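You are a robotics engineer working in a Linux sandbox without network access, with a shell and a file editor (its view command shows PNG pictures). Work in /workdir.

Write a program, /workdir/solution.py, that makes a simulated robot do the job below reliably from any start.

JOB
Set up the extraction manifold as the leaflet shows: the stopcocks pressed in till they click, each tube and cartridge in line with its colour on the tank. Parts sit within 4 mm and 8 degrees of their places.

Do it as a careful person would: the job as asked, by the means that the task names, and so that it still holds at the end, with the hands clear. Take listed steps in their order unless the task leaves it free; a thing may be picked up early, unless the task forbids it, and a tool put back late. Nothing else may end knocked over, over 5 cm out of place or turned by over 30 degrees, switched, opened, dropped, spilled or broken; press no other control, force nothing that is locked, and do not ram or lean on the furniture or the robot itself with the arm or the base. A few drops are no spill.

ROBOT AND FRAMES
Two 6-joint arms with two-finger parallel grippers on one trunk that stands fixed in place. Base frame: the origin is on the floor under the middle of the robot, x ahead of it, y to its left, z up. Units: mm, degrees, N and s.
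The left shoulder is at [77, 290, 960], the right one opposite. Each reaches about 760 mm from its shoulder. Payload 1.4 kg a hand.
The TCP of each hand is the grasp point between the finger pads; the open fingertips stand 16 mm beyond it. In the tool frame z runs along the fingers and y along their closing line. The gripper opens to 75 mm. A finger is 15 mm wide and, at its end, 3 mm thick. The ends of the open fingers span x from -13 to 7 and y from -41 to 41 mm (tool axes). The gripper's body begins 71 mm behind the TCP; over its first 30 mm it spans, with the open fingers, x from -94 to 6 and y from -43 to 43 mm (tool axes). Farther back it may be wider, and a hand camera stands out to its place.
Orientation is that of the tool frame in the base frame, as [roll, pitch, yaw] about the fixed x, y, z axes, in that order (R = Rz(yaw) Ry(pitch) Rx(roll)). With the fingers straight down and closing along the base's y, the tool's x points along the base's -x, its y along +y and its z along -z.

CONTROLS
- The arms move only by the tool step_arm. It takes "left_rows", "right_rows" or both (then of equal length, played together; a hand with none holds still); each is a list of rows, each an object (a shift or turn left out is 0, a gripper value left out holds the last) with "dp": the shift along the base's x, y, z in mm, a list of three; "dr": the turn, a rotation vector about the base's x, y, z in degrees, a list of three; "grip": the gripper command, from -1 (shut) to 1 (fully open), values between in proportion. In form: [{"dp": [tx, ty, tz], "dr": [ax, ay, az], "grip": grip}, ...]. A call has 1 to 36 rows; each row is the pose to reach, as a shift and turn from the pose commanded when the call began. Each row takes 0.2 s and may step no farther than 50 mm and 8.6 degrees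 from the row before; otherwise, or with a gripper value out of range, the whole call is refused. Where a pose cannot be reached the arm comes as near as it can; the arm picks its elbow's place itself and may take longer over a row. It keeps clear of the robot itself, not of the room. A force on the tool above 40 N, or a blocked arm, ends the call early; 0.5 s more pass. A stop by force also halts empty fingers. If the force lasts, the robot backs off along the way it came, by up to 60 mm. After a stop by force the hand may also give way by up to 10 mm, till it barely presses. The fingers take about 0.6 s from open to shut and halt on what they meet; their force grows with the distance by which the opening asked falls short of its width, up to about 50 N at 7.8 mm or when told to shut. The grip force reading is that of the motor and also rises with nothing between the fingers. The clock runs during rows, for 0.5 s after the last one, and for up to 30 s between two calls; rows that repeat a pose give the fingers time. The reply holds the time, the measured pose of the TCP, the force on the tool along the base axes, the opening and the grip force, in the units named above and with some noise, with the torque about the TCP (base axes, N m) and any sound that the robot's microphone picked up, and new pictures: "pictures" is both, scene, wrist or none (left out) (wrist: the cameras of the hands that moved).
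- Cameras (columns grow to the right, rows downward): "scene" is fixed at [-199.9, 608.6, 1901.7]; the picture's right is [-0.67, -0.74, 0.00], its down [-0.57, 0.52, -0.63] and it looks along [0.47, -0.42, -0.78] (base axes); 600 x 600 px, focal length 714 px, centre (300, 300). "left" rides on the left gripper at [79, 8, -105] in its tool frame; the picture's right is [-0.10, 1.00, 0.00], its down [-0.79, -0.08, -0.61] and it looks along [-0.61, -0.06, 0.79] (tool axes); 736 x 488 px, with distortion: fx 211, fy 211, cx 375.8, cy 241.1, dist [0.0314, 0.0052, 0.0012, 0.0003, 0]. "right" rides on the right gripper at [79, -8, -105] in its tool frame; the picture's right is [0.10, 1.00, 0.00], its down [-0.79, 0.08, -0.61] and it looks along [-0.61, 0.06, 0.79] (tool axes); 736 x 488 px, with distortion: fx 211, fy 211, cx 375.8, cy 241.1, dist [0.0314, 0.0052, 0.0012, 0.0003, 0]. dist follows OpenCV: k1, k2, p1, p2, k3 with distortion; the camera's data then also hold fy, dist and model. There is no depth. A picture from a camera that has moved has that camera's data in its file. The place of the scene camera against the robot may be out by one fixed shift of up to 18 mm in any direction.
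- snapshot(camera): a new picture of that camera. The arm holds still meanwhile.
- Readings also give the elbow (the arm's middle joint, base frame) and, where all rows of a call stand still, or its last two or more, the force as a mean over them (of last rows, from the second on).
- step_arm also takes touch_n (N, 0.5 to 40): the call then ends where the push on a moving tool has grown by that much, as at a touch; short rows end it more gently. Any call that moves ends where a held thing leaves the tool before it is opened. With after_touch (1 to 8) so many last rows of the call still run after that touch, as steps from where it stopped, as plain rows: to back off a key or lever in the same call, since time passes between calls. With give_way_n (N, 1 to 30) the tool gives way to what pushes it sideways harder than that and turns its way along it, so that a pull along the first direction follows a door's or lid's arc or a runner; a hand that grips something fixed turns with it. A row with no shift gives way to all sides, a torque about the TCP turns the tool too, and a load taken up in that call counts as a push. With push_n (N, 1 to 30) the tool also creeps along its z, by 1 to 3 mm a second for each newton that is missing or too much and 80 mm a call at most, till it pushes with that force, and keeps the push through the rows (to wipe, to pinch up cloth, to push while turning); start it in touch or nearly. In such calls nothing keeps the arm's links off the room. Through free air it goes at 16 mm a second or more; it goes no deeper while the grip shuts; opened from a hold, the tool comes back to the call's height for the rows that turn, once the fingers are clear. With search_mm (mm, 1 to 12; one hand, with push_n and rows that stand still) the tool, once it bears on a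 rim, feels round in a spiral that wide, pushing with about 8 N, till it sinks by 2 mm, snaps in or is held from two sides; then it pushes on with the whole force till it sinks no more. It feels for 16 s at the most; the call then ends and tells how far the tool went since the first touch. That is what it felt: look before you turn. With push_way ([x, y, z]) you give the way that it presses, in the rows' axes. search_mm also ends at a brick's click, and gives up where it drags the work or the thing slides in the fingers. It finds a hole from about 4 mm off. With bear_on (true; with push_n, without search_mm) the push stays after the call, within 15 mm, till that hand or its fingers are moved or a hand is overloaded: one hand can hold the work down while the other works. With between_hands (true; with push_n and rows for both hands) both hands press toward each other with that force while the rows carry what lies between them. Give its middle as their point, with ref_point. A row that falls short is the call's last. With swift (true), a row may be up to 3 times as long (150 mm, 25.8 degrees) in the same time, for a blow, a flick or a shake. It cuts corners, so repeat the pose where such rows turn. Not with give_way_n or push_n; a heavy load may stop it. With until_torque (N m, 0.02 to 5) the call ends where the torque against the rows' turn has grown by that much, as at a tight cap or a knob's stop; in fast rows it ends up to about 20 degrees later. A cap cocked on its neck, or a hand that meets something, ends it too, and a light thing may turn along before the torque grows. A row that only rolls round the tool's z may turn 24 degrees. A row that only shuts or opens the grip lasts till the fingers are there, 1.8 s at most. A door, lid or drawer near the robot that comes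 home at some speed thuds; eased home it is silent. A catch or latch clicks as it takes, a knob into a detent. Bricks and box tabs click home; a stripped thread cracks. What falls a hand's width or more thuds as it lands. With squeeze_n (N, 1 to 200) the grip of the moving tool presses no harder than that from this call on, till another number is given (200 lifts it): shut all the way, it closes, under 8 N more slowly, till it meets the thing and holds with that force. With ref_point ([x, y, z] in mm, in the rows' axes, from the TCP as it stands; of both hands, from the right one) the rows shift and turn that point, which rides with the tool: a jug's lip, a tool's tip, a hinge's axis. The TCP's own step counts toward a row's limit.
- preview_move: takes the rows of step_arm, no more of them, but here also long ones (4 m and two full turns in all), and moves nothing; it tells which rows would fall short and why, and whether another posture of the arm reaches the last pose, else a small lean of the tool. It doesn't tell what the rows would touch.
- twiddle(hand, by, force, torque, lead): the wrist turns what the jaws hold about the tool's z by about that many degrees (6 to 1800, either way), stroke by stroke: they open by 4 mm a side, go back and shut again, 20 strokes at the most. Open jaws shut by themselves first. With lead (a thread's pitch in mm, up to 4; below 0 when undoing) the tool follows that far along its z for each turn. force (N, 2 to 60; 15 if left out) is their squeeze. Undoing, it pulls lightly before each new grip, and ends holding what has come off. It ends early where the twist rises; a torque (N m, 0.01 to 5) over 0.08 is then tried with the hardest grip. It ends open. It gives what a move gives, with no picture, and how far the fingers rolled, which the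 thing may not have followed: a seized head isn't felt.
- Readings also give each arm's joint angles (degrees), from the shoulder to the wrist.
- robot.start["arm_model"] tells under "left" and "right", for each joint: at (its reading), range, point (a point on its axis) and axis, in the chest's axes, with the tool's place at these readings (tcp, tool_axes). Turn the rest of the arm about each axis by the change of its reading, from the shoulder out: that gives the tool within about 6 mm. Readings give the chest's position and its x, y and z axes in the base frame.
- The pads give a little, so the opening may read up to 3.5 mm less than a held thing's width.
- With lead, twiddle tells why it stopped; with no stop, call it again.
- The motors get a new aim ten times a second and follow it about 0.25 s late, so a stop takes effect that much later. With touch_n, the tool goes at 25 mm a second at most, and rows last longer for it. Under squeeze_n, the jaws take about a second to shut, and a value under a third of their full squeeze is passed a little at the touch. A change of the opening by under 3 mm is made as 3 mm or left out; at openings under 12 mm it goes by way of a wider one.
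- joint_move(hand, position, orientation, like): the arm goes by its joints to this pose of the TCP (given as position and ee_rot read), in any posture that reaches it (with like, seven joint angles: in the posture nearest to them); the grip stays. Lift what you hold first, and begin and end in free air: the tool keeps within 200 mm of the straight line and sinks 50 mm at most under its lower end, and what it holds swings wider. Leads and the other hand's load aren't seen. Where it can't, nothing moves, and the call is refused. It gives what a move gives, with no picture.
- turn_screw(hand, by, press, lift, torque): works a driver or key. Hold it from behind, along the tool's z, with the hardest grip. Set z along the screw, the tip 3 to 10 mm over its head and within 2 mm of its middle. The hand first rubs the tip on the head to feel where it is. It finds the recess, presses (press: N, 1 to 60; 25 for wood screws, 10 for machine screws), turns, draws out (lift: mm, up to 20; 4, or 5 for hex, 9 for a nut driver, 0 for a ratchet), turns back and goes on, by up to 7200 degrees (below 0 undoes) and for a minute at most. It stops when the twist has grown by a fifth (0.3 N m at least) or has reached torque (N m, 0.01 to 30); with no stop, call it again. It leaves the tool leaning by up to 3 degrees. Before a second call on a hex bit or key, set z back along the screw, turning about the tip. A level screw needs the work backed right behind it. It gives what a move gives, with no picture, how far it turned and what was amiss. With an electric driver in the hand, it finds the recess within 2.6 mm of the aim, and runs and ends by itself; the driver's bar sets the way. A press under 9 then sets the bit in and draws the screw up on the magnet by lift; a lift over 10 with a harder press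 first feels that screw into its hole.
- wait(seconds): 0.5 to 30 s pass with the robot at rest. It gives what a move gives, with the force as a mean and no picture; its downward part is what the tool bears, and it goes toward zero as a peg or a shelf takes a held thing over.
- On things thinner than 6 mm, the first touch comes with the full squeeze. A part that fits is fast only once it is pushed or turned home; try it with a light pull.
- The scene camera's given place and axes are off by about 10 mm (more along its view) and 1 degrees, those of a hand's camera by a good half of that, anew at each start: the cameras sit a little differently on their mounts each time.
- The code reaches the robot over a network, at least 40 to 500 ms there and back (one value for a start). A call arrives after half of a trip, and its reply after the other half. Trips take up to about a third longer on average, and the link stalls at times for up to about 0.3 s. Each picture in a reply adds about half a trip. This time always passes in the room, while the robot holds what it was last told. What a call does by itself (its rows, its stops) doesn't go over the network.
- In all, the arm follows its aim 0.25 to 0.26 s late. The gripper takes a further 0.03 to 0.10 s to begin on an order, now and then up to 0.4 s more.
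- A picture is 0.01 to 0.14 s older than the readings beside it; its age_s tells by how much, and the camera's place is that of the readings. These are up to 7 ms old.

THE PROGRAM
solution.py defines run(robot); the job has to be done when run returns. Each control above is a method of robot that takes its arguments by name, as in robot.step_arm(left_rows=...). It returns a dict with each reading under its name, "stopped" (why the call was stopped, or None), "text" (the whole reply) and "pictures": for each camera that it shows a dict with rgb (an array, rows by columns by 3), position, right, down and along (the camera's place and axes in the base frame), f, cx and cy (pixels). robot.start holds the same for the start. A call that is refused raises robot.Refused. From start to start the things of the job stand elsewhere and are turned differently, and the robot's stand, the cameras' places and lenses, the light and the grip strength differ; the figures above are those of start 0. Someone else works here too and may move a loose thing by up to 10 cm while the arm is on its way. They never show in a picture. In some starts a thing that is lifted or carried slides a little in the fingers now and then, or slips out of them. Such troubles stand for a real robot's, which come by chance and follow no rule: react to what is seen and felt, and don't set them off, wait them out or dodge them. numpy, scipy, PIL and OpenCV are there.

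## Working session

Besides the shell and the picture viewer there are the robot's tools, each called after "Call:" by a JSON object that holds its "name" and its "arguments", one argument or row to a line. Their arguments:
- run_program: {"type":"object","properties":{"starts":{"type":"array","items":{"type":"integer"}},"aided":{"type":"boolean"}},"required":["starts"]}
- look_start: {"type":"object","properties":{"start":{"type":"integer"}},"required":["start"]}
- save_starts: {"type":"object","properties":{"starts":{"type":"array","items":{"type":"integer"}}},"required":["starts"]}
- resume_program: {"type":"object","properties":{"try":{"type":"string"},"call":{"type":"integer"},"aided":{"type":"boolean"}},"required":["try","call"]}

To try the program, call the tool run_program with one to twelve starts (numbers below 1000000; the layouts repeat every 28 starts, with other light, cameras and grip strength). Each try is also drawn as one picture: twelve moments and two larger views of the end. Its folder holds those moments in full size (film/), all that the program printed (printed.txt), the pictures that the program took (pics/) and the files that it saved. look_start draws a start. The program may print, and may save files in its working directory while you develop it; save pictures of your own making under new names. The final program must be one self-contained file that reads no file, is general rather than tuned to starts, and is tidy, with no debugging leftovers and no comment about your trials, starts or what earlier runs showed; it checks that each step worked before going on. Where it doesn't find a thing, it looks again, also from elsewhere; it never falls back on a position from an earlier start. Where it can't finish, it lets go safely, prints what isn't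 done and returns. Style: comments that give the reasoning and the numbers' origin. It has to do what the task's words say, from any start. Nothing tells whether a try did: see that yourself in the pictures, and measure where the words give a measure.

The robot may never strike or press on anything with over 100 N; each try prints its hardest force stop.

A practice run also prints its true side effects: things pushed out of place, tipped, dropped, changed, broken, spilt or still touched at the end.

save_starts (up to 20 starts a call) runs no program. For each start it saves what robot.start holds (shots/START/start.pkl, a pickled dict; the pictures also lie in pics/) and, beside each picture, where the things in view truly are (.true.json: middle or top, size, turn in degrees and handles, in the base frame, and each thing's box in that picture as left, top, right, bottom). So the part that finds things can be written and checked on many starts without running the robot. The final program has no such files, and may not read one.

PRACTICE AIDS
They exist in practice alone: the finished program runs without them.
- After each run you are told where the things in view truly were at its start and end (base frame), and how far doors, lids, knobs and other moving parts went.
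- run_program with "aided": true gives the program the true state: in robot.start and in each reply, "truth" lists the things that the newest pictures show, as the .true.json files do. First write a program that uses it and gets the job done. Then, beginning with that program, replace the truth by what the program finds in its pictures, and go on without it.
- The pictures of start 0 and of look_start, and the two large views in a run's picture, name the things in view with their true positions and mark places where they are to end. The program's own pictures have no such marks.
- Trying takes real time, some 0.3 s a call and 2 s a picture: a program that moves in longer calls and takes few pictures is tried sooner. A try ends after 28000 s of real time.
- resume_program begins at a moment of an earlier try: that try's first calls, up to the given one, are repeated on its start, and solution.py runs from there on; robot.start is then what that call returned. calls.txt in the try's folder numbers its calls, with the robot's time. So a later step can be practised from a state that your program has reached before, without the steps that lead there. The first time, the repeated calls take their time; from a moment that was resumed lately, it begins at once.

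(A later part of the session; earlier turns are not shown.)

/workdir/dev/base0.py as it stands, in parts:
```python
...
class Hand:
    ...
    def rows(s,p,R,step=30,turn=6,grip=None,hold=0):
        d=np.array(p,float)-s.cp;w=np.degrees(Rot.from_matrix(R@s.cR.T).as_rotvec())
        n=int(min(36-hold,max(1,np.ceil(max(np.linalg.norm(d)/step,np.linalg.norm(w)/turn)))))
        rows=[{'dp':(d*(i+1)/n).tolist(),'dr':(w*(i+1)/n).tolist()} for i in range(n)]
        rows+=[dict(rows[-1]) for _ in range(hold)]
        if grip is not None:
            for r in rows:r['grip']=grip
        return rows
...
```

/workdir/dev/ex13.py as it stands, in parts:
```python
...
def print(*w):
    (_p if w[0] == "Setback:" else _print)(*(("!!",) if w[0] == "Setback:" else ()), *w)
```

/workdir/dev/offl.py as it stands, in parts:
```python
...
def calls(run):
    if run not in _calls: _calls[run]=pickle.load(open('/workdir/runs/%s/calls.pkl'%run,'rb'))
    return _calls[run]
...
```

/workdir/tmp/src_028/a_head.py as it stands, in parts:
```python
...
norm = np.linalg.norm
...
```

```bash
cd /workdir; sed -n 1,330p src/f_job.py
```

```text
# ---------------------------------------------------------------- the job

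class Seat:
    """A place for a part, on a base or (with none) on the table."""

    def __init__(self, base, local, entry, port=None, falls=(0,)):
        self.base, self.local = base, local
        self.port = port        # which of the tank's labels tells the colour that belongs here
        self.entry = entry      # how far above it the part first meets what takes it
        self.falls = falls      # how far above it the part may be let go

    def pose(self):
        return self.base.pose() @ self.local if self.base else self.local


class Part(Thing):
    """A thing to be put in. It is gripped on an upright round piece of it."""

    def __init__(self, world, name, shape, girth, height, depth, edge=None, play=0.2, mass=0.0, twist=0.02, squeeze=200,
                 lift=45):
        super().__init__(world, name, shape, play)
        self.girth = girth      # the diameter of the gripped piece
        self.height = height    # where the tool's axis crosses the part's
        self.depth = depth      # how far beyond the TCP that is
        self.edge = edge        # where along it the fingertips begin when it is taken as it has fallen
        self.mass, self.squeeze = mass, squeeze
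        self.lift = lift        # how far up it is clear of its holder
        self.twist = twist      # by how many degrees the fingers may turn it as they close or open
        self.keyed = twist > 1  # whether that turn shows, and so matters
        self.home = self.seat = None    # where it was taken from, and where it is to end
        self.goal = None        # where it is to go next: its seat, unless no one grasp takes it there
        self.fall = 0           # how far above that it is to be let go
        self.clicked = False

    def fallen(self):
        return self.small and not self.parent

    def sits_in(self, seat):
        """Whether it is in that seat, or only so far off that it can be set right where it is."""
        return bool(seat.base) and self.parent is seat.base and norm(difference(self.pose(), seat.pose())[3:]) < 20

    def grasp(self, heading, tilt):
        """The tool in the part's frame, or a stack of such grasps."""
        grasps = hand_pose(self.height * Z, heading, tilt) @ pose(-self.depth * Z)
        if not self.fallen():
            return grasps
        # Where it lies, the fingertips reach 5.5 mm past its axis, which all but takes them to the table. They keep
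        # off a stopcock's handle and a cartridge's rim.
        across = grasps[:, :3, 2] * (1, 1, 0)
        past = np.einsum("nki,ni->nk", apply(grasps, FINGERTIP), unit(across)).max(1)
        grasps = grasps @ pose(np.outer((5.5 - past) / norm(across, axis=1), Z))
        return raised(grasps, self.edge - apply(grasps, FINGERTIP)[..., 2].min(1))

    def span(self, grasps):
        """How far apart fingers that are 15 mm wide first meet it. Closing askew on it, they swivel it square."""
        sine = np.abs(grasps[..., 2, 1]).max(initial=0)
        return (self.girth + 15 * sine) / np.sqrt(1 - sine ** 2)

    def slips(self):
        """Its steps in the fingers, in its own axes: a mm down, a mm forward, a degree of swing, a degree of twist."""
        tool = inverse(self.pose()) @ self.parent.pose()
        across, down = tool[:3, 1], -self.pose()[2, :3]
        return np.array([np.r_[down, 0, 0, 0], np.r_[np.cross(down, across), 0, 0, 0],
                         np.r_[np.cross(apply(tool, self.depth * Z), np.radians(across)), across], np.r_[0, 0, 0, Z]])

    def slacken(self, swing, forward=0.2, down=1):
        """Allows for a slip in the fingers by that many degrees and mm."""
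        self.loosen(self.slips() * np.array([[down], [forward], [swing], [0.2 * self.keyed]]))
        self.loosen([0.15, 0.15, 0.1, 0.15, 0.15, 0])

    def pass_to(self, hand, T):
        """Notes that it has been gripped at T. The pads centre it between them and set it square to their closing line."""
        gripped = inverse(hand.pose()) @ T @ pose(self.height * Z)
        axis = gripped[:3, 2]
        gripped = moved(gripped, np.r_[-gripped[1, 3] * Y, np.degrees(np.cross(axis, axis * (1, 0, 1)))])
        self.put(hand, gripped @ pose(-self.height * Z), [0.3, 0.3, 0.3, 0.4, 0.4, self.twist])
        self.slacken(1.5, 0.8)

    def lose(self):
        """It may also have dropped into its seat, or back to where it was taken from, turned any way."""
        super().lose()
        if self.small:
            self.whereabouts = []
        sigmas = [0.5, 0.5, 2, 1, 1, 90 if self.keyed else 0.02] if self.small else [12, 12, 8, 4, 3, 8]
        for seat in (self.home, self.seat):
            if seat and seat.base and norm((seat.pose() - self.local)[:2, 3]) < 100:
                self.whereabouts.insert(0, (seat.base, seat.local, sigmas))

    def suspect(self, T):
        """Notes a pose in which a small part may lie or lean. A picture has yet to bear it out."""
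        # What lies level rests along its length, which leaves little doubt about its height and its slope.
        sigmas = [2, 2, 0.7, 1.5, 1.5, 5] if abs(T[2, 2]) < 0.06 else [2, 2, 2, 5, 5, 5]
        steps = np.diag(sigmas) @ block_diag(T[:3, :3], T[:3, :3])
        self.whereabouts.insert(0, (None, T, np.vstack([steps, np.r_[0, 0, 0, self.twist * Z]])))


# Where a hand looks from, as x, y and z from a spot on the table, heading and tilt; y and heading count outward.
VIEWS = [(-115, 0, 230, 0, 20), (-90, 90, 190, 15, 15), (-90, -170, 200, -30, 30), (-40, -40, 190, 15, 35),
         (-130, -50, 280, 0, 15), (-110, -150, 280, 0, 30), (-110, 120, 260, 0, 30), (10, 30, 260, 0, 25)]
# The camera looks 37 degrees ahead of the fingers, so to see behind and between things they point straight down.
STEEP_VIEWS = [(0, 0, 180, 0, 0), (-10, 130, 170, 0, 0), (-10, -130, 170, -20, 0), (90, 0, 200, 0, -5), (-60, 0, 150, 0, 20)]


class Job:
    def __init__(self, robot):
        world = self.world = World()
        self.left, self.right = self.hands = [Hand(robot, world, name) for name in ("left", "right")]
        self.left.other, self.right.other = self.right, self.left
        self.tank = Thing(world, "tank", tank_shape(), 0.4)
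        self.tube_board = Thing(world, "tube board", tube_board_shape(), 0.1)
        self.cartridge_board = Thing(world, "cartridge board", cartridge_board_shape(), 0.1)
        self.boards = [self.tube_board, self.cartridge_board]
        self.rack = Part(world, "rack", rack_shape(), 13.8, 100, 3, play=0.8, mass=0.15, twist=2)
        self.lid = Part(world, "lid", lid_shape(), 23.8, 55, 0, play=1.0, mass=0.25, twist=2)
        self.tubes = [Part(world, "tube", tube_shape(), 16, 93, 11, 83) for _ in SLOTS]
        self.stopcocks = [Part(world, "stopcock", stopcock_shape(), 12.4, 26, 7, 25.3, twist=12, lift=27) for _ in SLOTS]
        # A cartridge is held by its thin rim, on the middle of the pads: behind them the rim can catch on a finger.
        self.cartridges = [Part(world, "cartridge", cartridge_shape(), 19.6, 68, 8, 43, squeeze=20) for _ in SLOTS]
        for parts, board, y, z, entry in ((self.tubes, self.tube_board, 0, 0, 40),
                                          (self.cartridges, self.cartridge_board, 0, 0, 36),
                                          (self.stopcocks, self.cartridge_board, COCK_ROW, COCK_FOOT, COCK_TIP)):
            for part, x in zip(parts, SLOTS):
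                part.home, part.found = Seat(board, pose((x, y, MAT + z)), entry), True
                part.put(board, part.home.local, [0.3, 0.3, 0.2, 0.3, 0.3, min(part.twist, 2)])
        # The things lie across the bench, the tank in the middle; the search reaches 160 mm and 40 degrees each way.
        for thing, y, z in ((self.tank, 0, 0), (self.tube_board, 300, 0), (self.lid, 300, MAT),
                            (self.cartridge_board, -300, 0), (self.rack, -300, MAT)):
            thing.whereabouts = [(None, pose((510, y, TABLE + z), -90 * Z), [80, 80, 0.2, 0.05, 0.05, 20])]

    # ------------------------------------------------------------ finding

    def find(self, hand, things, spot, least=2):
        """Looks over the table round a spot from one place after another. What does not show twice is lost."""
        sightings = dict.fromkeys(things, 0)
        hunts = [Hunt(self.world, thing, spot) for thing in things if thing.small and not thing.found]
        for count, (x, y, z, heading, tilt) in enumerate(STEEP_VIEWS + VIEWS if hunts else VIEWS):
            if count >= least and min(sightings.values()) >= 2:
                break
            view = hand_pose((spot[0] + x, spot[1] + hand.side * y, TABLE + z), hand.side * heading, tilt)[None]
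            if hand.slack(view)[0] < hand.SLACK or clearance(view, hand.skin(OPEN), self.world.obstacles(hand), 25)[0] < 25:
                continue
            hand.travel(view[0], OPEN)
            if not hand.calibrated and not hand.calibrate():
                continue
            shares = hand.look(*(thing for thing in things if not (thing.small and thing.found)))
            for thing in things:
                sightings[thing] += shares.get(thing, 0) > 0.6
            for hunt in (hunt for hunt in hunts if not hunt.part.found):
                hunt.add(hand.last, hand.camera()[0])
                if len(hunt.views) >= 3 and (T := hunt.best()) is not None:
                    hunt.part.suspect(T)
        for thing in things:
            if sightings[thing] < 2 and thing.found:
                thing.lose()

    def survey(self):
        """Each hand looks over its side of the table and the middle. Four views apiece teach the arm's errors."""
        for hand, things in ((self.right, (self.cartridge_board, self.rack, self.tank)),
                             (self.left, (self.tube_board, self.lid, self.tank))):
            self.find(hand, things, (510, 300 * hand.side), 4)
            self.park(hand)

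    def find_lost(self):
        """The nearer hand looks first, then the other one, as far as they are empty."""
        for thing in self.world.things:
            spot = thing.pose()[:2, 3]
            for hand in sorted(self.hands, key=lambda hand: -hand.side * spot[1]):
                if not thing.found and not hand.held:
                    self.park(hand.other)
                    self.find(hand, [thing], spot)
            if not thing.found:
                raise Setback(f"the {thing.name} is not found")

    def look(self, hands, *expected):
        """These hands look. The expected things must show, and no loose thing in view may have left its place."""
        best = {}
        for hand in hands:
            for thing, share in hand.look().items():
                best[thing] = max(share, best.get(thing, 0))
        if hands[0].held:
            self.world.follow(hands[0].held, hands)
        loose = [thing for thing in (self.tank, self.rack, self.lid) if thing.parent is None and thing in best]
        # A thing that bears others is borne out by them too.
        gone = [thing for thing in loose if max(best.get(member, 0) for member in self.world.family(thing)) < 0.25]
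        # Of a small part only the coloured piece tells, and that may be hidden.
        gone += [thing for thing in expected if (best.get(thing, 1) < 0.25 if thing.small else best.get(thing, 0) < 0.35)]
        if gone:
            gone[0].lose()
            raise Setback(f"the {gone[0].name} is not where it should be")

    def park(self, hand):
        hand.travel(hand_pose((370, 430 * hand.side, 1000), 0, 30))

    # ------------------------------------------------------------ planning

    def effort(self, hand, part, T, grasps, lift, lean=0, falls=(0,)):
        """For each grasp of the part at T, how awkward it is, and by how much it is best held higher.

        It has to be steered up to `lift` above T, where it may have to lean by that many degrees to be in reach."""
        poses, obstacles = T @ grasps, self.world.obstacles(part, *self.hands)
        # The fingers come from above, so they have to close level, give or take 11 degrees.
        reached = (np.abs(poses[:, 2, 1]) < 0.2) & (poses[:, 2, 2] < 0.1)
        low, high, over_rim = slacks = np.full((3, len(poses)), -np.inf)
        for slack, height in zip(slacks, (0, lift, max(lift, TABLE + TANK_RIM + 15 - T[2, 3]))):
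            slack[reached] = hand.slack(raised(poses[reached], height)) - hand.SLACK
        reached = (low > 4) & (high > -4.5 * lean) & (over_rim > -60)
        # The steering is steadier the more the elbow is bent, up to some 45 degrees or 30 mm more slack.
        strain = ((30 - high).clip(0, 30) / 10) ** 2 + (over_rim.clip(max=0) / 12) ** 2
        costs = np.full((len(falls), len(poses)), np.inf)
        for cost, fall in zip(costs, falls):
            room = clearance(raised(poses[reached], fall), hand.skin(part.span(grasps) + 6), obstacles, 7)
            cost[reached] = np.where(room > 0, 0.3 * (7 - room) ** 2 + max(0.4 * fall, 3 * (fall - 12)), np.inf)
        # Near its shoulder, pointing away from it and downward, the arm presses best.
        outward = poses[:, :3, 3] - hand.points[0]
        askew = (heading_of(poses[:, :3, 1]) - heading_of(outward) + 90) % 360 - 180
        posture = (norm(outward, axis=1) / 250) ** 2 + (askew / 30) ** 2 + 5 * (1 + poses[:, 2, 2]) + (poses[:, 2, 1] / 0.05) ** 2
        return costs.min(0) + strain + posture, np.array(falls)[costs.argmin(0)]

    def ways(self, parts, goal, tilts, swivel):
        """For each hand and part the easiest way to a goal, in reach at both ends and clear of all around: its cost,
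        the part, the hand, the goal, the grasp, by how much the part arrives turned, and its fall."""
        headings = np.arange(-90, 270, 10.0)
        grasps = parts[0].grasp(*grid(tilts, headings).T[::-1])
        spins = (headings - headings[:, None] + 180) % 360 - 180
        for hand in self.hands:
            at_goal, falls = (v.reshape(len(tilts), 1, -1) for v in self.effort(
                hand, parts[0], goal.pose(), grasps, goal.entry + 10, 6, goal.falls))
            for part in parts:
                T, picks = part.pose(), grasps
                if swivel:
                    gripped = pose((part.edge + 5) * Z)
                    picks = gripped @ pose(degrees=swivel * T[2, :3]) @ inverse(gripped) @ grasps
                # Beside a fallen part the fingers may stop 3.5 mm short, on a board's edge say, and still grip it.
                at_pick = self.effort(hand, part, T, picks, 15 if part.sits_in(goal) else 45, 0, [3.5 * part.fallen()])[0]
                total = at_pick.reshape(len(tilts), -1, 1) + at_goal
                if part.fallen() and goal.base:
                    # From a level hand the camera looks up and sees the part against the room's clutter.
                    total += ((tilts[:, None, None] - 50).clip(0) / 7) ** 2
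                elif part in self.stopcocks and not part.fallen():
                    # Its handle has to be between the fingers or under them.
                    total[:, (np.abs(headings - 90) > 50) & (np.abs(headings - 90) < 150)] = np.inf
                    # The steeper the hand, the harder it can press: 25 N at 45 degrees, 35 N at 30. A second press needs that.
                    total += 3 * part.sits_in(goal) * tilts[:, None, None]
                if part.keyed and goal.base:
                    # If need be, a stopcock is set in its port turned, and then turned as far as may be by each new grasp.
                    total += np.where(spins == 0, 0, 300 + np.abs(spins) / (5 if part.fallen() else 1) if part.small else np.inf)
                t, p, s = np.unravel_index(total.argmin(), total.shape)
                yield total.min(), part, hand, goal, picks[t * len(headings) + p], spins[p, s], falls[t, 0, s]

    def easiest(self, parts, goal, tilts, swivel=0):
        return min(self.ways(parts, goal, np.array(tilts, float), swivel), key=lambda way: way[0])

    def rescue(self, part, seat):
        """The way for a fallen part: to its seat if that is easy, or else to the open table, laid so as to make it easy."""
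        tilts, lying = range(35, 91, 5), part.local
        direct = self.easiest([part], seat, tilts)
        # On something white, its clear end does not show, so it might be the other way round.
        easy = direct[4][2, 2] < -np.cos(np.radians(72)) and apply(part.pose(), part.edge * Z)[2] < TABLE + MAT + 15
        # A handle that arrives turned away from the front is hidden from the watching hand.
        easy &= not part.keyed or abs(direct[5]) <= 90
        if np.isfinite(direct[0]) and (easy or part.goal and not part.goal.base):
            return direct
        spots = grid(range(380, 441, 20), range(-160, 161, 20), [TABLE + part.girth / 2])
        room = clearance(pose(spots), grid(*[range(-50, 51, 10)] * 2, [0]), self.world.obstacles(part, *self.hands), 5)
        spot, places = spots[(room - 0.01 * norm(spots[:, :2] - (410, 0), axis=1)).argmax()], []
        # Taken and laid from above, it keeps its underside.
        level = pose(-0.6 * part.edge * X, 90 * Y) @ pose(degrees=-heading_of(-part.pose()[2]) * Z)
        for heading in (90, 115, 140, -90, -115, -140):
            part.local = pose(spot, heading * Z) @ level
            places.append((self.easiest([part], seat, tilts)[0], heading, Seat(None, part.local, 10, None, (3,))))
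        part.local = lying
        for swivel in (0, 25, -25, 50, -50):
            for onward, _, place in sorted(places):
                # Only to be laid elsewhere, it may be taken from either end and either way round.
                way = self.easiest([part], place, np.outer((1, -1), range(45, 136, 15)).ravel(), swivel)
                if np.isfinite(way[0] + onward):
                    return way
        return direct

    def plan(self, parts, seat):
        """Chooses one of the parts, the hand, the grasp, the goal and the fall."""
        fallen = parts[0].fallen()
        best = self.rescue(parts[0], seat) if fallen else self.easiest(parts, seat, range(20, 76, 5))
        cost, part, hand, goal, grasp, spin, fall = best
        if np.isinf(cost):
            raise Setback(f"the {part.name} or its place is out of reach")
        spin = pose(degrees=spin * Z)
        if not part.keyed:
            # A round part's frame may be turned at will.
            part.turn_frame(inverse(spin))
            grasp = spin @ grasp
        elif fallen or turn_of(spin)[2]:
            goal = Seat(goal.base, goal.local @ spin, goal.entry)
        part.seat, part.goal, part.fall = seat, goal, fall
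        return part, hand, grasp

    def detour(self, part, seat):
        """The poses by which a small part goes from its board to the tank: out of its row, and in front of the gauge.

        What is carried low over the open table falls little and stays in reach, should it slip."""
        home = part.home
        if not part.small or home.base not in self.boards or seat is home:
            return np.zeros((0, 4, 4))
        lifted, front = raised(home.pose(), part.lift), pose(-100 * self.tank.pose()[:3, 1]) @ seat.pose()
        if part in self.stopcocks:
            # They stand 20 mm from their board's front edge. The way passes that edge and the board's corner by 25 mm.
            way = [home.base.pose() @ pose((x, COCK_ROW - 45, home.local[2, 3] + part.lift)) for x in (home.local[0, 3], -150)]
        else:
            behind = (lifted - front)[:3, 3] @ self.tank.pose()[:3, 1]
            way = [pose(-np.clip(behind - 40, 50, 120) * home.base.pose()[:3, 1]) @ lifted]
        return np.array(way + [raised(front, lifted[2, 3] - front[2, 3])])

    def watch(self, hand, part, grasp, seat):
        """Brings the idle hand's camera to where it sees the part's way in, best at right angles to the other camera."""
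        stations = [part.pose()] + [raised(T, height) for T in self.detour(part, seat)[1:] for height in (0, 100)]
        stations += [raised(seat.pose(), height) for height in (0, seat.entry + 20)]
        busy = [(shape, T @ grasp) for T in stations for shape in (hand.other.fingers.shape, hand.other.gripper.shape)]
        standing = self.world.obstacles(part, *self.hands)
        place = apply(seat.pose(), (seat.entry + 5) * Z)
        # The place is to lie beside and below the fingers, which fill the middle of the picture.
        distances, sideways, headings, tilts = grid((160, 200, 250, 310), (-0.9, 0, 0.9), range(-60, 16, 15), (20, 35, 50)).T
        spots = distances[:, None] * unit(np.outer(sideways, X) - 0.35 * Y + Z)
        poses = hand_pose((0, 0, 0), hand.side * headings, tilts)
        poses[:, :3, 3] = place - np.einsum("nij,nj->ni", poses[:, :3, :3], apply(hand.lens, spots))
        cameras = poses @ hand.lens
        eyes = cameras[:, :3, 3]
        other_sight = unit((place - (seat.pose() @ grasp @ hand.other.lens)[:3, 3])[:2])
        costs = distances / 60 + 3 * (unit((place - eyes)[:, :2]) @ other_sight) ** 2
        for shape, T in standing + busy[-2:]:
            costs += 3 * shape.hides(apply(inverse(T), place), apply(inverse(T), eyes), np.zeros(len(eyes)))
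```

```bash
cd /workdir; sed -n 330,600p src/f_job.py; cat dev/ex13.py
```

```text
            costs += 3 * shape.hides(apply(inverse(T), place), apply(inverse(T), eyes), np.zeros(len(eyes)))
        if seat.base is self.tank:
            # The glass does not show, so the labels have to: inside the picture, and from the front.
            labels = apply(inverse(cameras) @ self.tank.pose(), grid(PORTS, [LABEL_Y], [LABEL_Z]))
            facing = (unit(labels) * (inverse(cameras) @ self.tank.pose())[:, None, :3, 1]).sum(2)
            costs -= 8 * ((np.abs(labels[..., :2]) < labels[..., 2:] * (1.5, 0.95)).all(2) * facing.clip(0, 0.7)).mean(1)
        # The hand keeps short of the leaflet behind the tank, above the tank's rim, and to its own side.
        x, y, z = poses[:, :3, 3].T
        free = (x < place[0] + 30) & (z > TABLE + TANK_RIM + 20) & (hand.side * (y - place[1]) > 50)
        free &= hand.slack(poses) > hand.SLACK
        obstacles = standing + busy + [(part.shape, T) for T in stations]
        costs[~free] = np.inf
        costs[free] += 30 - clearance(poses[free], hand.skin(hand.width), obstacles, 30)
        if free.any():
            hand.travel(poses[costs.argmin()])
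        else:
            self.park(hand)

    # ------------------------------------------------------------ handling a part

    def pick(self, hand, part, grasp):
        hand.travel(raised(part.pose() @ grasp, 38), hand.opening(part, part.span(grasp), part.pose() @ grasp))
        self.look([hand], part)
        if part.seat.port is not None and part.colour() != self.tank.colour(part.seat.port):
            part.seat = None
            raise Setback(f"seen from near, the {part.name} is {COLOUR_NAMES[part.colour()]}, unlike its label")
        hand.settle(raised(part.pose() @ grasp, 30), 1.5)
        # Beside a fallen part there is little room, so there the hand feels its way.
        hand.go(raised(part.pose() @ grasp, 1), 6, **({"touch_n": 12} if part.fallen() else {}))
        self.look([hand], part)
        hand.settle(part.pose() @ grasp, 0.8)
        # Under 8 N the fingers close slowly, so they meet the part without a jolt to what it stands in.
        hand.grip(0, squeeze_n=6)
        hand.grip(0, squeeze_n=part.squeeze)
        # The pads give by about 1 mm, and a cartridge's barrel is 4 mm thinner than its rim.
        if not 0.6 * part.girth < hand.width < part.girth + 2:
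            hand.let_go(part)
            part.lose()
            raise Setback(f"the fingers have missed the {part.name}")
        base, T = part.parent, part.pose()
        if base is not part.seat.base or part.small and not part.home.base:
            part.home = Seat(base, inverse(base.pose()) @ T, part.home.entry) if base else Seat(None, T, 10)
        part.jolt()
        part.pass_to(hand, T)
        hand.held = self.world.last_gripped = part
        self.look([hand])

    def carry(self, hand, seat):
        part = hand.held
        hand.load = part.mass
        hand.go(raised(hand.pose(), part.lift), 6)
        self.look([hand])
        grasp = inverse(part.pose()) @ hand.pose()
        # Near its shoulder the elbow may not fold far enough, unless the fingers point more steeply on the way.
        for lean in (0, 15, 30):
            way = self.detour(part, seat) @ grasp @ pose(degrees=lean * Y)
            if all((hand.slack(between(start, end, 30)) > hand.SLACK).all() for start, end in zip(way, way[1:])):
                for goal in way:
                    hand.travel(goal, descend=False)
                break
        hand.travel(raised(seat.pose(), seat.entry + 15) @ grasp)

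    def lower(self, hand, T, entry, end, aside=(0, 0)):
        """Lowers the held part to that height over T, steering it as it goes, unless it comes to bear first.

        Till it has entered, it is aimed aside by so many mm."""
        part, lag, height = hand.held, 0, np.inf
        # A joint that sticks makes up for it at the next step; a lag that lasts is a push, of some 3 N at 6 mm.
        while lag < (6 if height < entry + 3 else 10):
            step = difference(T, part.pose())
            height = -step[2]
            if height < end + 0.7:
                break
            if height > entry - 6:
                step[:2] += aside
            # Short steps where it enters and where it lands: each one also takes out some of the miss sideways.
            stride = min(2.5 if height > entry - 5 else np.clip(height - end - 4, 2.5, 12), height - end + 0.3)
            hand.nudge(part.pose(), np.r_[0.7 * step[:2], -stride, 0.4 * step[3:]])
            lag = max(0, 0.85 * lag + part.pose()[2, 3] - T[2, 3] - height + stride)
        if lag > 3:
            hand.send([np.r_[(lag - 2) * Z, 0, 0, 0]] * 3)
            part.slacken(3)

    def gauge(self, hand, seat):
        """Where the held part is against a seat that it may just have touched."""
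        if seat.base:
            seat.base.jolt()
        self.look([hand, hand.other])
        return difference(hand.held.pose(), seat.pose())

    def insert(self, hand, seat, fall, height):
        """Lines the held part up at that height over a seat and lowers it. Returns whether it has gone in.

        Where it lands on the rim, it goes up and aims anew."""
        part = hand.held
        for attempt in range(6):
            for _ in range(5):
                self.look([hand, hand.other])
                step = difference(raised(seat.pose(), height), part.pose())
                if norm(step[:2]) < 1.5 and abs(step[2]) < 3 and norm(step[3:]) < 1.5:
                    break
                hand.nudge(part.pose(), step)
            # Later attempts feel round in a spiral, in case the pictures mislead the same way each time. It widens to
            # 2 mm for a tip and to 6 mm for the rack or the lid, half as much again as what takes them forgives.
            aside = apply(pose(degrees=137 * attempt * Z), max(attempt - 1, 0) * (0.5 if part.small else 1.5) * X)
            self.lower(hand, seat.pose(), seat.entry, fall + 3, aside[:2])
            miss = self.gauge(hand, seat)
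            # A tip has but 0.35 mm of play. The funnel round its hole guides it in once the push outdoes the joints' friction.
            if 5.5 <= miss[2] < seat.entry + 2 < 12 and norm(miss[:2]) < 3.2:
                hand.press(10)
                part.slacken(3)
                miss = self.gauge(hand, seat)
            # A tip that is as low as that, and over the hole, is in it. Beside the hole it would be 4 mm off or more.
            if miss[2] < fall + 5.5 and norm(miss[:2]) < 3.2 and norm(miss[3:]) < 6:
                self.lower(hand, seat.pose(), seat.entry, fall + 0.8)
                return True
            height = seat.entry + 8
            hand.go(raised(hand.pose(), height - miss[2]), 5)
        return False

    def release(self, hand, seat):
        part = hand.held
        hand.held, hand.load = None, 0
        part.put(seat.base, seat.local, [2 * part.play, 2 * part.play, 1, 0.5, 0.5, 1 if part.clicked else part.twist])
        part.jolt()
        hand.let_go(part)

    def set_down(self, hand, seat):
        """Lowers the held part as it is to a seat's level, or till it bears, and lets go."""
        T = hand.held.pose()
        self.lower(hand, raised(T, seat.pose()[2, 3] - T[2, 3]), 0, 0.8)
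        self.release(hand, seat)

    def put_back(self, hand):
        """Takes the held part back to where it was. Should that fail, it is set down on whatever is under it."""
        part, home = hand.held, hand.held.home
        try:
            self.park(hand.other)
            self.carry(hand, home)
            if part.small:
                self.watch(hand.other, part, inverse(part.pose()) @ hand.pose(), home)
            self.insert(hand, home, 0, home.entry + 8)
        finally:
            if hand.held:
                self.set_down(hand, home)

    # ------------------------------------------------------------ the steps

    def candidates(self, parts, seat):
        """The part that is meant for a seat, or else the free ones that are most like the port's label."""
        free = [part for part in parts if not part.seat]
        if free and seat.port is not None:
            colour = self.tank.colour(seat.port)
            likest = max(free, key=lambda part: unit(part.votes[0])[colour])
            free = [part for part in free if part.colour() == colour] or [likest]
        return [part for part in parts if part.seat is seat] or free

    def misfit(self, part):
        """How a part misses its seat, if it does. The limits leave a fifth of the job's own for the pictures' errors."""
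        if not part.found or not part.seat or part.parent is not part.seat.base:
            return "is not in its place"
        miss = difference(part.pose(), part.seat.pose())
        if norm(miss[:3]) > 3.2 or norm(miss[3:]) > 6.4:
            return f"sits {norm(miss[:3]):.1f} mm and {norm(miss[3:]):.1f} degrees off"

    def flaw(self, part):
        return self.misfit(part) or ("has not clicked" if part in self.stopcocks and not part.clicked else None)

    def set_in(self, parts, seat):
        """One try at a step, from whatever state the last one has left."""
        self.find_lost()
        parts = self.candidates(parts, seat)
        part, hand = parts[0], parts[0].carrier()
        # What has clicked in can be neither shifted nor turned.
        if not self.flaw(part) or part.clicked and not hand:
            return
        if hand:
            grasp = inverse(part.pose()) @ hand.pose()
        else:
            part, hand, grasp = self.plan(parts, seat)
        goal, inside = part.goal, part.sits_in(part.goal)
        # The idle hand comes to watch as soon as the busy one is out of its way, and not while their arms might cross.
        crossing = not inside and (hand.side * part.pose()[1, 3] < -100 or part.small and part.parent not in self.boards)
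        if inside:
            self.watch(hand.other, part, grasp, goal)
        elif crossing:
            self.park(hand.other)
        if not hand.held:
            self.pick(hand, part, grasp)
        if not goal.base:
            self.carry(hand, goal)
            self.set_down(hand, goal)
            part.lose()
            raise Setback(f"the {part.name} had to be laid elsewhere first")
        if crossing:
            self.carry(hand, goal)
            self.watch(hand.other, part, grasp, goal)
        elif not inside:
            self.watch(hand.other, part, grasp, goal)
            self.carry(hand, goal)
        # What only sits askew need not come out of its hole to be set right.
        if not part.clicked and not self.insert(hand, goal, part.fall, part.fall + 4 if inside else goal.entry + 8):
            self.put_back(hand)
            raise Setback(f"the {part.name} does not go in")
        if part in self.stopcocks and goal is seat and not part.clicked:
            hand.press(36)
        self.release(hand, goal)
        self.look([hand, hand.other], part)
        if self.flaw(part):
            raise Setback(f"the {part.name} {self.flaw(part)}")

    def inspect(self):
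        """Looks once more at all that stands on the tank."""
        self.park(self.right)
        self.find(self.left, [self.lid] + self.stopcocks + self.cartridges, self.tank.pose()[:2, 3] - 40 * X[:2])

    def persist(self, action, *arguments):
        for tries_left in reversed(range(10)):
            try:
                return action(*arguments)
            except Setback as setback:
                print("Setback:", setback)
                if not tries_left:
                    raise

    def assemble(self):
        """The leaflet's steps. Each row is filled from its far end, so that the hand does not reach over what stands."""
        self.persist(self.survey)
        self.persist(self.find_lost)
        # The pictures tell only where things are against each other, so the tank's place and heading set the frame.
        self.world.belief.pin(self.tank.slot.start + np.array([0, 1, 5]))
        # Next to the tank's end walls the fingers have no room at full depth; there a tube slides the last bit.
        lower = [([self.rack], Seat(self.tank, pose(TANK_FLOOR * Z), TANK_RIM - TANK_FLOOR, None, (0, 3)))]
        lower += [(self.tubes, Seat(self.rack, pose((x, 0, RACK_FLOOR)), RACK_TOP - RACK_FLOOR, port, (0, 6, 12, 20, 30)))
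                  for port, x in enumerate(PORTS)][::-1]
        upper = [([self.lid], Seat(self.tank, pose(LID_SEAT * Z), LID_UNDERSIDE))]
        upper += [(self.stopcocks, Seat(self.lid, pose((x, 0, PORT_TOP - COCK_TIP)), COCK_TIP)) for x in PORTS]
        # Work on a base may shift it, so the rack is checked again under its tubes, and all on top at the end.
        for step in lower + lower + upper:
            self.persist(self.set_in, *step)
        for port, stopcock in enumerate(sorted(self.stopcocks, key=lambda part: part.seat.local[0, 3])):
            upper.append((self.cartridges, Seat(stopcock, pose((COCK_TOP - CARTRIDGE_TIP) * Z), CARTRIDGE_TIP, port)))
            self.persist(self.set_in, *upper[-1])
        # Mending one thing may upset another, so the last word is a look that finds nothing amiss.
        for _ in range(4):
            self.persist(self.inspect)
            if not any(map(self.flaw, [self.lid] + self.stopcocks + self.cartridges)):
                break
            for step in upper:
                self.persist(self.set_in, *step)

    def finish(self, hand):
        if hand.held:
            self.put_back(hand)
        self.park(hand)

    def report(self):
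        for parts in ([self.rack], self.tubes, [self.lid], self.stopcocks, self.cartridges):
            flaws = [flaw for flaw in map(self.flaw, parts) if flaw]
            for flaw in dict.fromkeys(flaws):
                print(f"Not done: {parts[0].name} {flaw} ({flaws.count(flaw)} of {len(parts)})")


def run(robot):
    job = Job(robot)
    for action in (job.assemble, lambda: job.persist(job.finish, job.right), lambda: job.persist(job.finish, job.left)):
        try:
            action()
        except (Setback, robot.Refused) as trouble:
            print("Given up:", trouble)
    job.report()


_DROP = [None]
_send = Hand.send
def _send2(self, steps, width=None, **options):
    part = self.held
    if _DROP[0] is None or not part or not part.small or options: return _send(self, steps, width, **options)
    steps = np.array(steps, float); run = np.cumsum(norm(np.diff(np.vstack([np.zeros(3), steps[:, :3]]), axis=0), axis=1))
    if run[-1] < _DROP[0]:
        _DROP[0] -= run[-1]; return _send(self, steps, width)
    steps = steps[:np.searchsorted(run, _DROP[0]) + 2]; _DROP[0] = None; self.held = None
    rows = [{"dp": s[:3].tolist(), "dr": s[3:].tolist(), "grip": -1 if k < len(steps) - 2 else 2 * (part.girth + 10) / 75 - 1} for k, s in enumerate(steps)]
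    self.robot.step_arm(**{self.name + "_rows": rows}); self.grip(part.girth + 10); self.held = part
    _p("* dropped", part.name, self.world.things.index(part), part.pose()[:3, 3])
    self.grip(0)
Hand.send = _send2
def _persist(self, action, *arguments):
    seen = []
    while True:
        try: return action(*arguments)
        except Setback as setback:
            print("Setback:", setback); seen.append(str(setback))
            if seen.count(str(setback)) > 2 or len(seen) > 9: raise
Job.persist = _persist
def _run(robot):
    job = Job(robot); job.persist(job.survey)
    rng = np.random.default_rng(int(abs(job.tank.pose()[1, 3]) * 1000)); port = int(rng.integers(6)); x = PORTS[port]
    def step(parts, seat, drop):
        _DROP[0] = rng.uniform(70, 330) if drop else None
        try: job.persist(job.set_in, parts, seat); drop and print("RECOVERED", parts[0].name); return True
        except Setback as s:
            print("FAILED", parts[0].name, s)
            for hand in job.hands:
                try: job.finish(hand)
                except Setback as s: print("finish", s)
            for p in parts:
                if p.seat is seat:
                    if not p.found: p.put(None, pose((500, 0, 0)), [.1] * 6); p.found = True
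                    p.seat = Seat(None, np.eye(4), 1); p.clicked = True
    job.persist(job.find_lost); job.world.belief.pin(job.tank.slot.start + np.array([0, 1, 5]))
    step([job.lid], Seat(job.tank, pose(LID_SEAT * Z), LID_UNDERSIDE), False)
    for x in PORTS: step(job.stopcocks, Seat(job.lid, pose((x, 0, PORT_TOP - COCK_TIP)), COCK_TIP), True)
    for hand in job.hands: job.finish(hand)
_print = print
def print(*w):
    (_p if w[0] == "Setback:" else _print)(*(("!!",) if w[0] == "Setback:" else ()), *w)
```

```bash
cd /workdir; cp -r src tmp/src_029; cat dev/debug.py; cat dev/offl.py; cat dev/sm.sh dev/rs.sh; ls runs | tail -30; cat dev/t57.py
```

```text
# ======== development hooks
import pickle, time, os, traceback, builtins
np.set_printoptions(precision=1, suppress=True, linewidth=200)
_LOG = open("log.txt", "w"); _N = [0]; _T0 = time.time()
def _p(*w):
    builtins.print(_N[0], *[np.round(x, 1) if isinstance(x, (float, np.floating)) else x for x in w], file=_LOG, flush=True)
def print(*w):
    builtins.print(_N[0], *w); _p("!!", *w)
class _Robot:
    def __init__(s, r): s.r = r; s.start = r.start; s.Refused = r.Refused; s.truth = None; s.calls = []
    def __getattr__(s, n):
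        def call(**k):
            rep = getattr(s.r, n)(**k); _N[0] += 1
            if rep.get("truth"): s.truth = rep["truth"]
            extra = {a: b for a, b in rep.items() if not a.startswith(("left_", "right_", "chest", "left joints", "right joints", "stops so", "stopped in")) and a not in ("text", "pictures", "truth", "time_s", "taken") and b}
            if "pictures" not in k or extra:
                h = "left" if "left_rows" in k else "right"; rows = k.get(h + "_rows", [{"dp": [0], "dr": [0]}])
                _p("   ", n[:4], h[0], len(rows), np.array(rows[-1]["dp"]), np.array(rows[-1]["dr"]), {a: b for a, b in k.items() if "rows" not in a} or "", "->", rep[h + "_position"], "F", rep[h + "_force"], "w", rep[h + "_width"], rep[h + "_finger_force"], ("EXTRA", extra) if extra else "")
            s.calls.append((n, k, {a: b for a, b in rep.items() if a != "pictures"}))
            return rep
        return call
def _draw(W, arm, pic, k=2):
    im = cv2.resize((pic.rgb * 0.9).clip(0, 255).astype(np.uint8), None, fx=k, fy=k, interpolation=cv2.INTER_CUBIC)
    for p in W.outlines(arm.camera()[0], pic, [t for t in W.things if t.known()])[2]:
        cv2.circle(im, tuple(int(round(a)) for a in (p + .5) * k - .5), 1, (255, 0, 255), -1)
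    return im[::-1, ::-1, ::-1]
_PLAIN = (int, float, bool, str, np.ndarray, np.floating, np.integer, np.bool_, tuple, type(None))
def _state(W):
    ix = lambda p: None if p is None else W.things.index(p) if isinstance(p, Thing) else p.name
    return dict(mean=W.belief.mean.copy(), cov=W.belief.cov[np.triu_indices(len(W.belief.cov))],
                things=[(ix(t.parent), {k: (v.copy() if isinstance(v, np.ndarray) else v) for k, v in vars(t).items() if k in ("local", "found", "votes", "lying", "clicked", "fall")}) for t in W.things],
                seats=[{k: (ix(getattr(t, k).base), getattr(t, k).local, getattr(t, k).entry) for k in ("home", "seat", "goal") if getattr(t, k, None)} for t in W.things],
                where=[[(ix(p), l, s) for p, l, s in t.whereabouts] for t in W.things],
                arms={t.parent.name: {k: getattr(t.parent, k, None) for k in ("reading", "angles", "width", "load", "greys", "lens", "calibrated", "force")} for t in W.things if t.name == "fingers"})
_picture = Hand.picture
def _picture2(self):
    pic = _picture(self)
    if DEBUG_STATE: st = _state(self.world); st["arm"] = self.name; pickle.dump(st, open("s%04d.pkl" % _N[0], "wb"))
    self._before = self.pose(); self._pic = pic; self._n = _N[0]
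    return pic
Hand.picture = _picture2
_look = Hand.look
def _look2(self, *a, **k):
    held = self.other.held or self.held
    h0 = held and inverse(held.parent.pose()) @ held.pose()
    raw = {}; absorb = self.world.absorb
    self.world.absorb = lambda *a, **k: (raw.update(absorb(*a, **k)), dict(raw))[1]
    try: shares = _look(self, *a, **k); pic = self._pic
    finally: del self.world.absorb
    by = {}
    for t, v in raw.items(): by.setdefault(t.name[:5] + ("B" if "board" in t.name else "") + ("*" if t is held else ""), []).append(v)
    _p("  look", self.name[0], "jump", difference(self.pose(), self._before)[:3], " ".join("%s %.2f" % (n, np.median(v)) for n, v in by.items()))
    if DEBUG_PICS: cv2.imwrite("v%04d.jpg" % _N[0], _draw(self.world, self, pic), [cv2.IMWRITE_JPEG_QUALITY, 75])
    return shares
Hand.look = _look2
def _wrap(cls, name, tell):
    f = getattr(cls, name)
    def g(self, *a, **k):
        r = f(self, *a, **k); _p("*", name, *tell(self, r, *a)); return r
    setattr(cls, name, g)
def _ht(T): return int(round(heading_of(T[:3, 2]))), int(round(np.degrees(np.arccos(-T[2, 2]))))
def _room(job, r, part, seat):
    ob = job.world.obstacles(part, *job.hands); sk = r[0].skin(part.girth + 6)
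    return clearance(np.array([part.pose() @ r[1], raised(seat.pose() @ r[1], part.fall)]), sk, ob, 8)
_follow = World.follow
def _follow2(self, part, arms):
    g = pose(part.height * Z); T0 = inverse(part.parent.pose()) @ part.pose() @ g; n = []; fit = self.fit
    self.fit = lambda *a: (n.append(fit(*a)), n[-1])[1]
    try: _follow(self, part, arms)
    finally: del self.fit
    d = difference(inverse(part.parent.pose()) @ part.pose() @ g, T0)
    _p("  JUMP held" if norm(d[:3]) > 2 or norm(d[3:]) > 2.5 else "  follow", part.name, [tuple(int(v) for v in t.get(part, (0, 0))) for _, t in n[:len(arms)]], d)
    if DEBUG_PICS:
        for arm in arms: cv2.imwrite("v%04d.jpg" % arm._n, _draw(self, arm, arm.last), [cv2.IMWRITE_JPEG_QUALITY, 75])
World.follow = _follow2
_wrap(World, "search", lambda s, r, arm, pic, t, *a: (arm.name[0], t.name, r, t.pose()[:3, 3], heading_of(t.pose()[:3, 0])))
_wrap(Job, "plan", lambda s, r, parts, seat: (r[0].name, s.world.things.index(r[0]), r[1].name, _ht(r[2]), "seat" if r[0].goal is seat else ("turned", int(turn_of(inverse(seat.local) @ r[0].goal.local)[2])) if r[0].goal.base else ("lay", r[0].goal.local[:3, 3], int(heading_of(r[0].goal.local[:3, 2]))), "fall", r[0].fall, "room", _room(s, r[1:], r[0], r[0].goal), "slack", r[1].slack(np.array([r[0].pose() @ r[2], raised(r[0].goal.pose() @ r[2], seat.entry + 10)]))))
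_wrap(Hunt, "best", lambda s, r: (len(s.views), r is not None and (r[:3, 3], r[:3, 2].round(2).tolist(), r[:3, 1].round(2).tolist())))
_wrap(Job, "watch", lambda s, r, hand, *a: (hand.name, hand.pose()[:3, 3], _ht(hand.pose())))
_wrap(Job, "pick", lambda s, r, hand, part, grasp: (part.name, hand.width, difference(part.pose() @ grasp, hand.pose())))
_wrap(Job, "lower", lambda s, r, hand, T, entry, end, *a: (hand.held.name, float(end), difference(hand.held.pose(), T), hand.force))
_wrap(Hand, "press", lambda s, r, most: (s.held.clicked if most > 20 else "feel", max(c[2][s.name + "_force"][2] for c in s.robot.calls[-4:]), s.force))
def _off(s, part): return difference(part.pose(), part.seat.pose()) if part.seat and part.parent is part.seat.base else ""
_wrap(Job, "release", lambda s, r, hand, seat: ("lid", _off(s, s.lid), "rack", _off(s, s.rack), "real %.0f cpu %.0f" % (time.time() - _T0, time.process_time())))
_wrap(Job, "report", lambda s, r: ["\n     %s %s %s" % (p.name, p.pose()[:3, 3], _off(s, p)) for p in s.world.things if isinstance(p, Part)])
DEBUG_PICS = DEBUG_STATE = True
_run = run
def run(robot):
    r = _Robot(robot)
    try: _run(r)
    except Exception: _p(traceback.format_exc()); builtins.print(traceback.format_exc()[-400:])
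    finally:
        pickle.dump(({k: v for k, v in robot.start.items()}, r.calls), open("calls.pkl", "wb")); builtins.print("real %.0f" % (time.time() - _T0))
"""Offline helpers: from offl import *"""
import sys, os, glob, json, pickle, time
_src = "".join(open(f).read() for f in sorted(glob.glob('/workdir/src/*.py'))) + open('/workdir/dev/resume.py').read()
exec(compile(_src, 'all', 'exec'))
np.set_printoptions(precision=2, suppress=True, linewidth=200)
class _Fake:
    def __init__(s, start): s.start = start
def load(run, n, first=None):
    start = pickle.load(open('/workdir/runs/%s/calls.pkl' % (first or run), 'rb'))[0]
    job = Job(_Fake(start)); st = pickle.load(open('/workdir/runs/%s/s%04d.pkl' % (run, n), 'rb')); _restore(job, st)
    return job, {h.name: h for h in job.hands}[st['arm']]
def ht(T): return int(round(heading_of(T[:3, 2]))), int(round(np.degrees(np.arccos(-T[2, 2]))))
from PIL import Image
import functools
@functools.lru_cache(None)
def _files(run):
    f=[f for f in glob.glob('/workdir/runs/%s/pics/*.png'%run) if not os.path.basename(f).startswith('000_')]
    f.sort(key=lambda f:int(os.path.basename(f).split('_')[0])); return f
@functools.lru_cache(None)
def shots(run): return sorted(int(os.path.basename(f)[1:5]) for f in glob.glob('/workdir/runs/%s/s[0-9]*.pkl'%run))
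def picdata(run,n):
    if not _files(run):
        arm=pickle.load(open('/workdir/runs/%s/s%04d.pkl'%(run,n),'rb'))['arm']; d=dict(calls(run)[0]['pictures'][arm])
        d['rgb']=cv2.resize(cv2.imread('/workdir/runs/%s/v%04d.jpg'%(run,n))[::-1,::-1,::-1],None,fx=.5,fy=.5,interpolation=cv2.INTER_AREA)/.9; return d
    f=_files(run)[shots(run).index(n)]; d=json.load(open(f[:-4]+'.json')); d['rgb']=np.array(Image.open(f).convert('RGB')); return d
_calls={}
def calls(run):
    if run not in _calls: _calls[run]=pickle.load(open('/workdir/runs/%s/calls.pkl'%run,'rb'))
    return _calls[run]
def feed(job,run,n):
    """sets both hands' readings from call n (1-based) of the run, without fading twice"""
    rep=calls(run)[1][n-1][2]
    for h in job.hands: h.read(rep); h.fingers.shape=finger_shape(h.width)
def overlay(job,arm,pic,k=2):
    W=job.world; im=cv2.resize((pic.rgb * 0.9).clip(0, 255).astype(np.uint8),None,fx=k,fy=k,interpolation=cv2.INTER_CUBIC)
    for p in W.outlines(arm.camera()[0],pic,[t for t in W.things if t.known()])[2]:
        cv2.circle(im,tuple(int(round(a)) for a in (p+.5)*k-.5),1,(255,0,255),-1)
    return im[::-1,::-1].copy()
def names(sh): 
    by={}
    for t,v in sh.items(): by.setdefault(t.name[:5]+('B' if 'board' in t.name else ''),[]).append(v)
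    return ' '.join('%s %.2f'%(n,np.median(v)) for n,v in by.items())
#!/bin/sh
# summary of runs
for d in "$@"; do f=/workdir/runs/$d/log.txt; echo "== $d calls $(tail -25 $f | grep -o '^[0-9]*' | tail -1) jumps $(grep -c 'JUMP . scene' $f)/$(grep JUMP $f | grep -vc scene) lowers $(grep -c '\* lower .* [0-9]*[3-9]\.0 ' $f) $(grep '\* release' $f | tail -1 | sed 's/.*release//')"; grep '!!\|Traceback\|Error' $f | cut -c1-150; grep EXTRA $f | grep -v "snap\|click" | sed 's/ step.*EXTRA//' | cut -c1-170| head -8; done
#!/bin/sh
# recovery summary
for r in "$@"; do echo == $r; grep '\* dropped\|!!\|\* plan\|stopped.: .stopped in row [0-9]* ([a-z]* hand): the [fa]' /workdir/runs/$r/log.txt | grep -v "plan rack\|plan lid\|slipped out\|had to be laid" | sed 's/ fall.*room/ r/; s/ slack.*//; s/Setback: the//; s/array//; s/\* //; s/stopcock/sc/g; s/cartridge/cart/g; s/step\(.\{60\}\).*hand): the/\1/' | cut -c1-130 | uniq | tr '\n' ';' | sed 's/  */ /g'; echo; done
026_start144
026_start145
026_start152
026_start154
026_start156
026_start160
026_start162
026_start165
027_start0
027_start1
027_start3
027_start4
027_start5
027_start7
028_start200
028_start201
028_start202
028_start203
028_start204
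028_start205
028_start206
028_start207
028_start208
028_start209
028_start210
028_start211
029_start12
029_start20
029_start3
029_start9
import t41
from t41 import *
def sim(n):
    job,cols=layout(n); OUT.clear()
    for h in job.hands: job.park(h)
    job.rack.put(job.tank,pose(TANK_FLOOR*Z),[.1]*6); job.lid.put(job.tank,pose(LID_SEAT*Z),[.1]*6)
    for t,x in zip(job.tubes,PORTS): t.put(job.rack,pose((x,0,RACK_FLOOR)),[.1]*6)
    for x in PORTS: job.set_in(job.stopcocks,Seat(job.lid,pose((x,0,PORT_TOP-COCK_TIP)),COCK_TIP))
    print('%2d'%n,'|'.join(OUT),flush=True)
for n in sys.argv[1:]: sim(int(n))
```

```bash
cd /workdir/dev; export OMP_NUM_THREADS=1 OPENBLAS_NUM_THREADS=1; grep -h '\* press' ../runs/02[689]_start*/log.txt | awk '{print $4, $5}' | sort | awk '{a[$1]=a[$1]" "int($2)} END{for(k in a) print k, a[k]}' | cut -c1-1500; cat > t60.py <<'E'
from offl import *
# forces after nudges (calls whose last three rows are equal and not 5-row presses)
F=[]
for r in sorted(glob.glob('/workdir/runs/02[68]_start*')):
    r=os.path.basename(r)
    try: st,cs=calls(r)
    except Exception: continue
    for i,(n,k,rep) in enumerate(cs):
        h='left' if 'left_rows' in k else 'right'; rows=k[h+'_rows']
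        if len(rows)>=3 and rows[-1]==rows[-2]==rows[-3] and 'grip' not in rows[0] and not (len(rows)==5 and np.allclose(np.array(rows[0]['dp'])*3,rows[2]['dp'])):
            F.append((norm(rep.get(h+'_mean force',rep[h+'_force'])),r,i+1))
F.sort(reverse=True); v=np.array([f[0] for f in F]); print(len(v),np.percentile(v,[50,90,99,99.9])); print([(round(a,1),b,c) for a,b,c in F[:25]])
E
python t60.py
```

```text
feel  10 10 10 10 11 11 11 11 12 12 15 9 9 9 9 9 9 9 9 9 9 9
True  16 17 17 17 17 17 17 17 18 18 18 18 18 18 18 18 18 19 19 19 19 19 19 19 19 19 19 19 19 20 20 20 20 20 20 20 20 20 20 20 21 21 21 21 21 21 21 21 21 21 22 22 22 22 22 22 22 22 22 22 22 22 22 22 22 22 22 22 22 22 22 22 22 23 23 23 23 23 23 23 23 23 23 23 23 23 24 24 24 24 24 24 24 24 24 24 25 25 25 25 25 25 25 25 25 25 25 25 25 26 26 26 26 26 26 26 26 26 26 26 26 27 27 27 27 27 27 27 27 27 28 28 28 28 28 29 30 30 30 31
False  21 21 21 21 21 21 22 22 22 22 22 23 23 23 23 24 24 24 25 25 32 33 33 33 34 35 35 35 35
6913 [ 1.84  4.76  8.13 26.2 ]
[(np.float64(30.5), '028_start208', 669), (np.float64(29.9), '028_start208', 668), (np.float64(29.3), '028_start208', 667), (np.float64(29.1), '028_start209', 508), (np.float64(28.8), '028_start208', 666), (np.float64(28.2), '028_start209', 507), (np.float64(27.1), '028_start209', 506), (np.float64(26.1), '028_start208', 724), (np.float64(25.7), '028_start208', 723), (np.float64(25.6), '028_start208', 665), (np.float64(23.8), '028_start209', 505), (np.float64(22.9), '028_start208', 722), (np.float64(20.4), '028_start205', 735), (np.float64(19.9), '028_start208', 721), (np.float64(19.8), '028_start211', 494), (np.float64(19.5), '028_start204', 625), (np.float64(19.3), '028_start205', 734), (np.float64(19.2), '028_start208', 664), (np.float64(19.1), '028_start204',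 624), (np.float64(17.1), '028_start211', 495), (np.float64(17.1), '028_start204', 626), (np.float64(17.0), '028_start209', 504), (np.float64(17.0), '028_start211', 493), (np.float64(16.4), '028_start211', 492), (np.float64(15.7), '028_start204', 623)]
```

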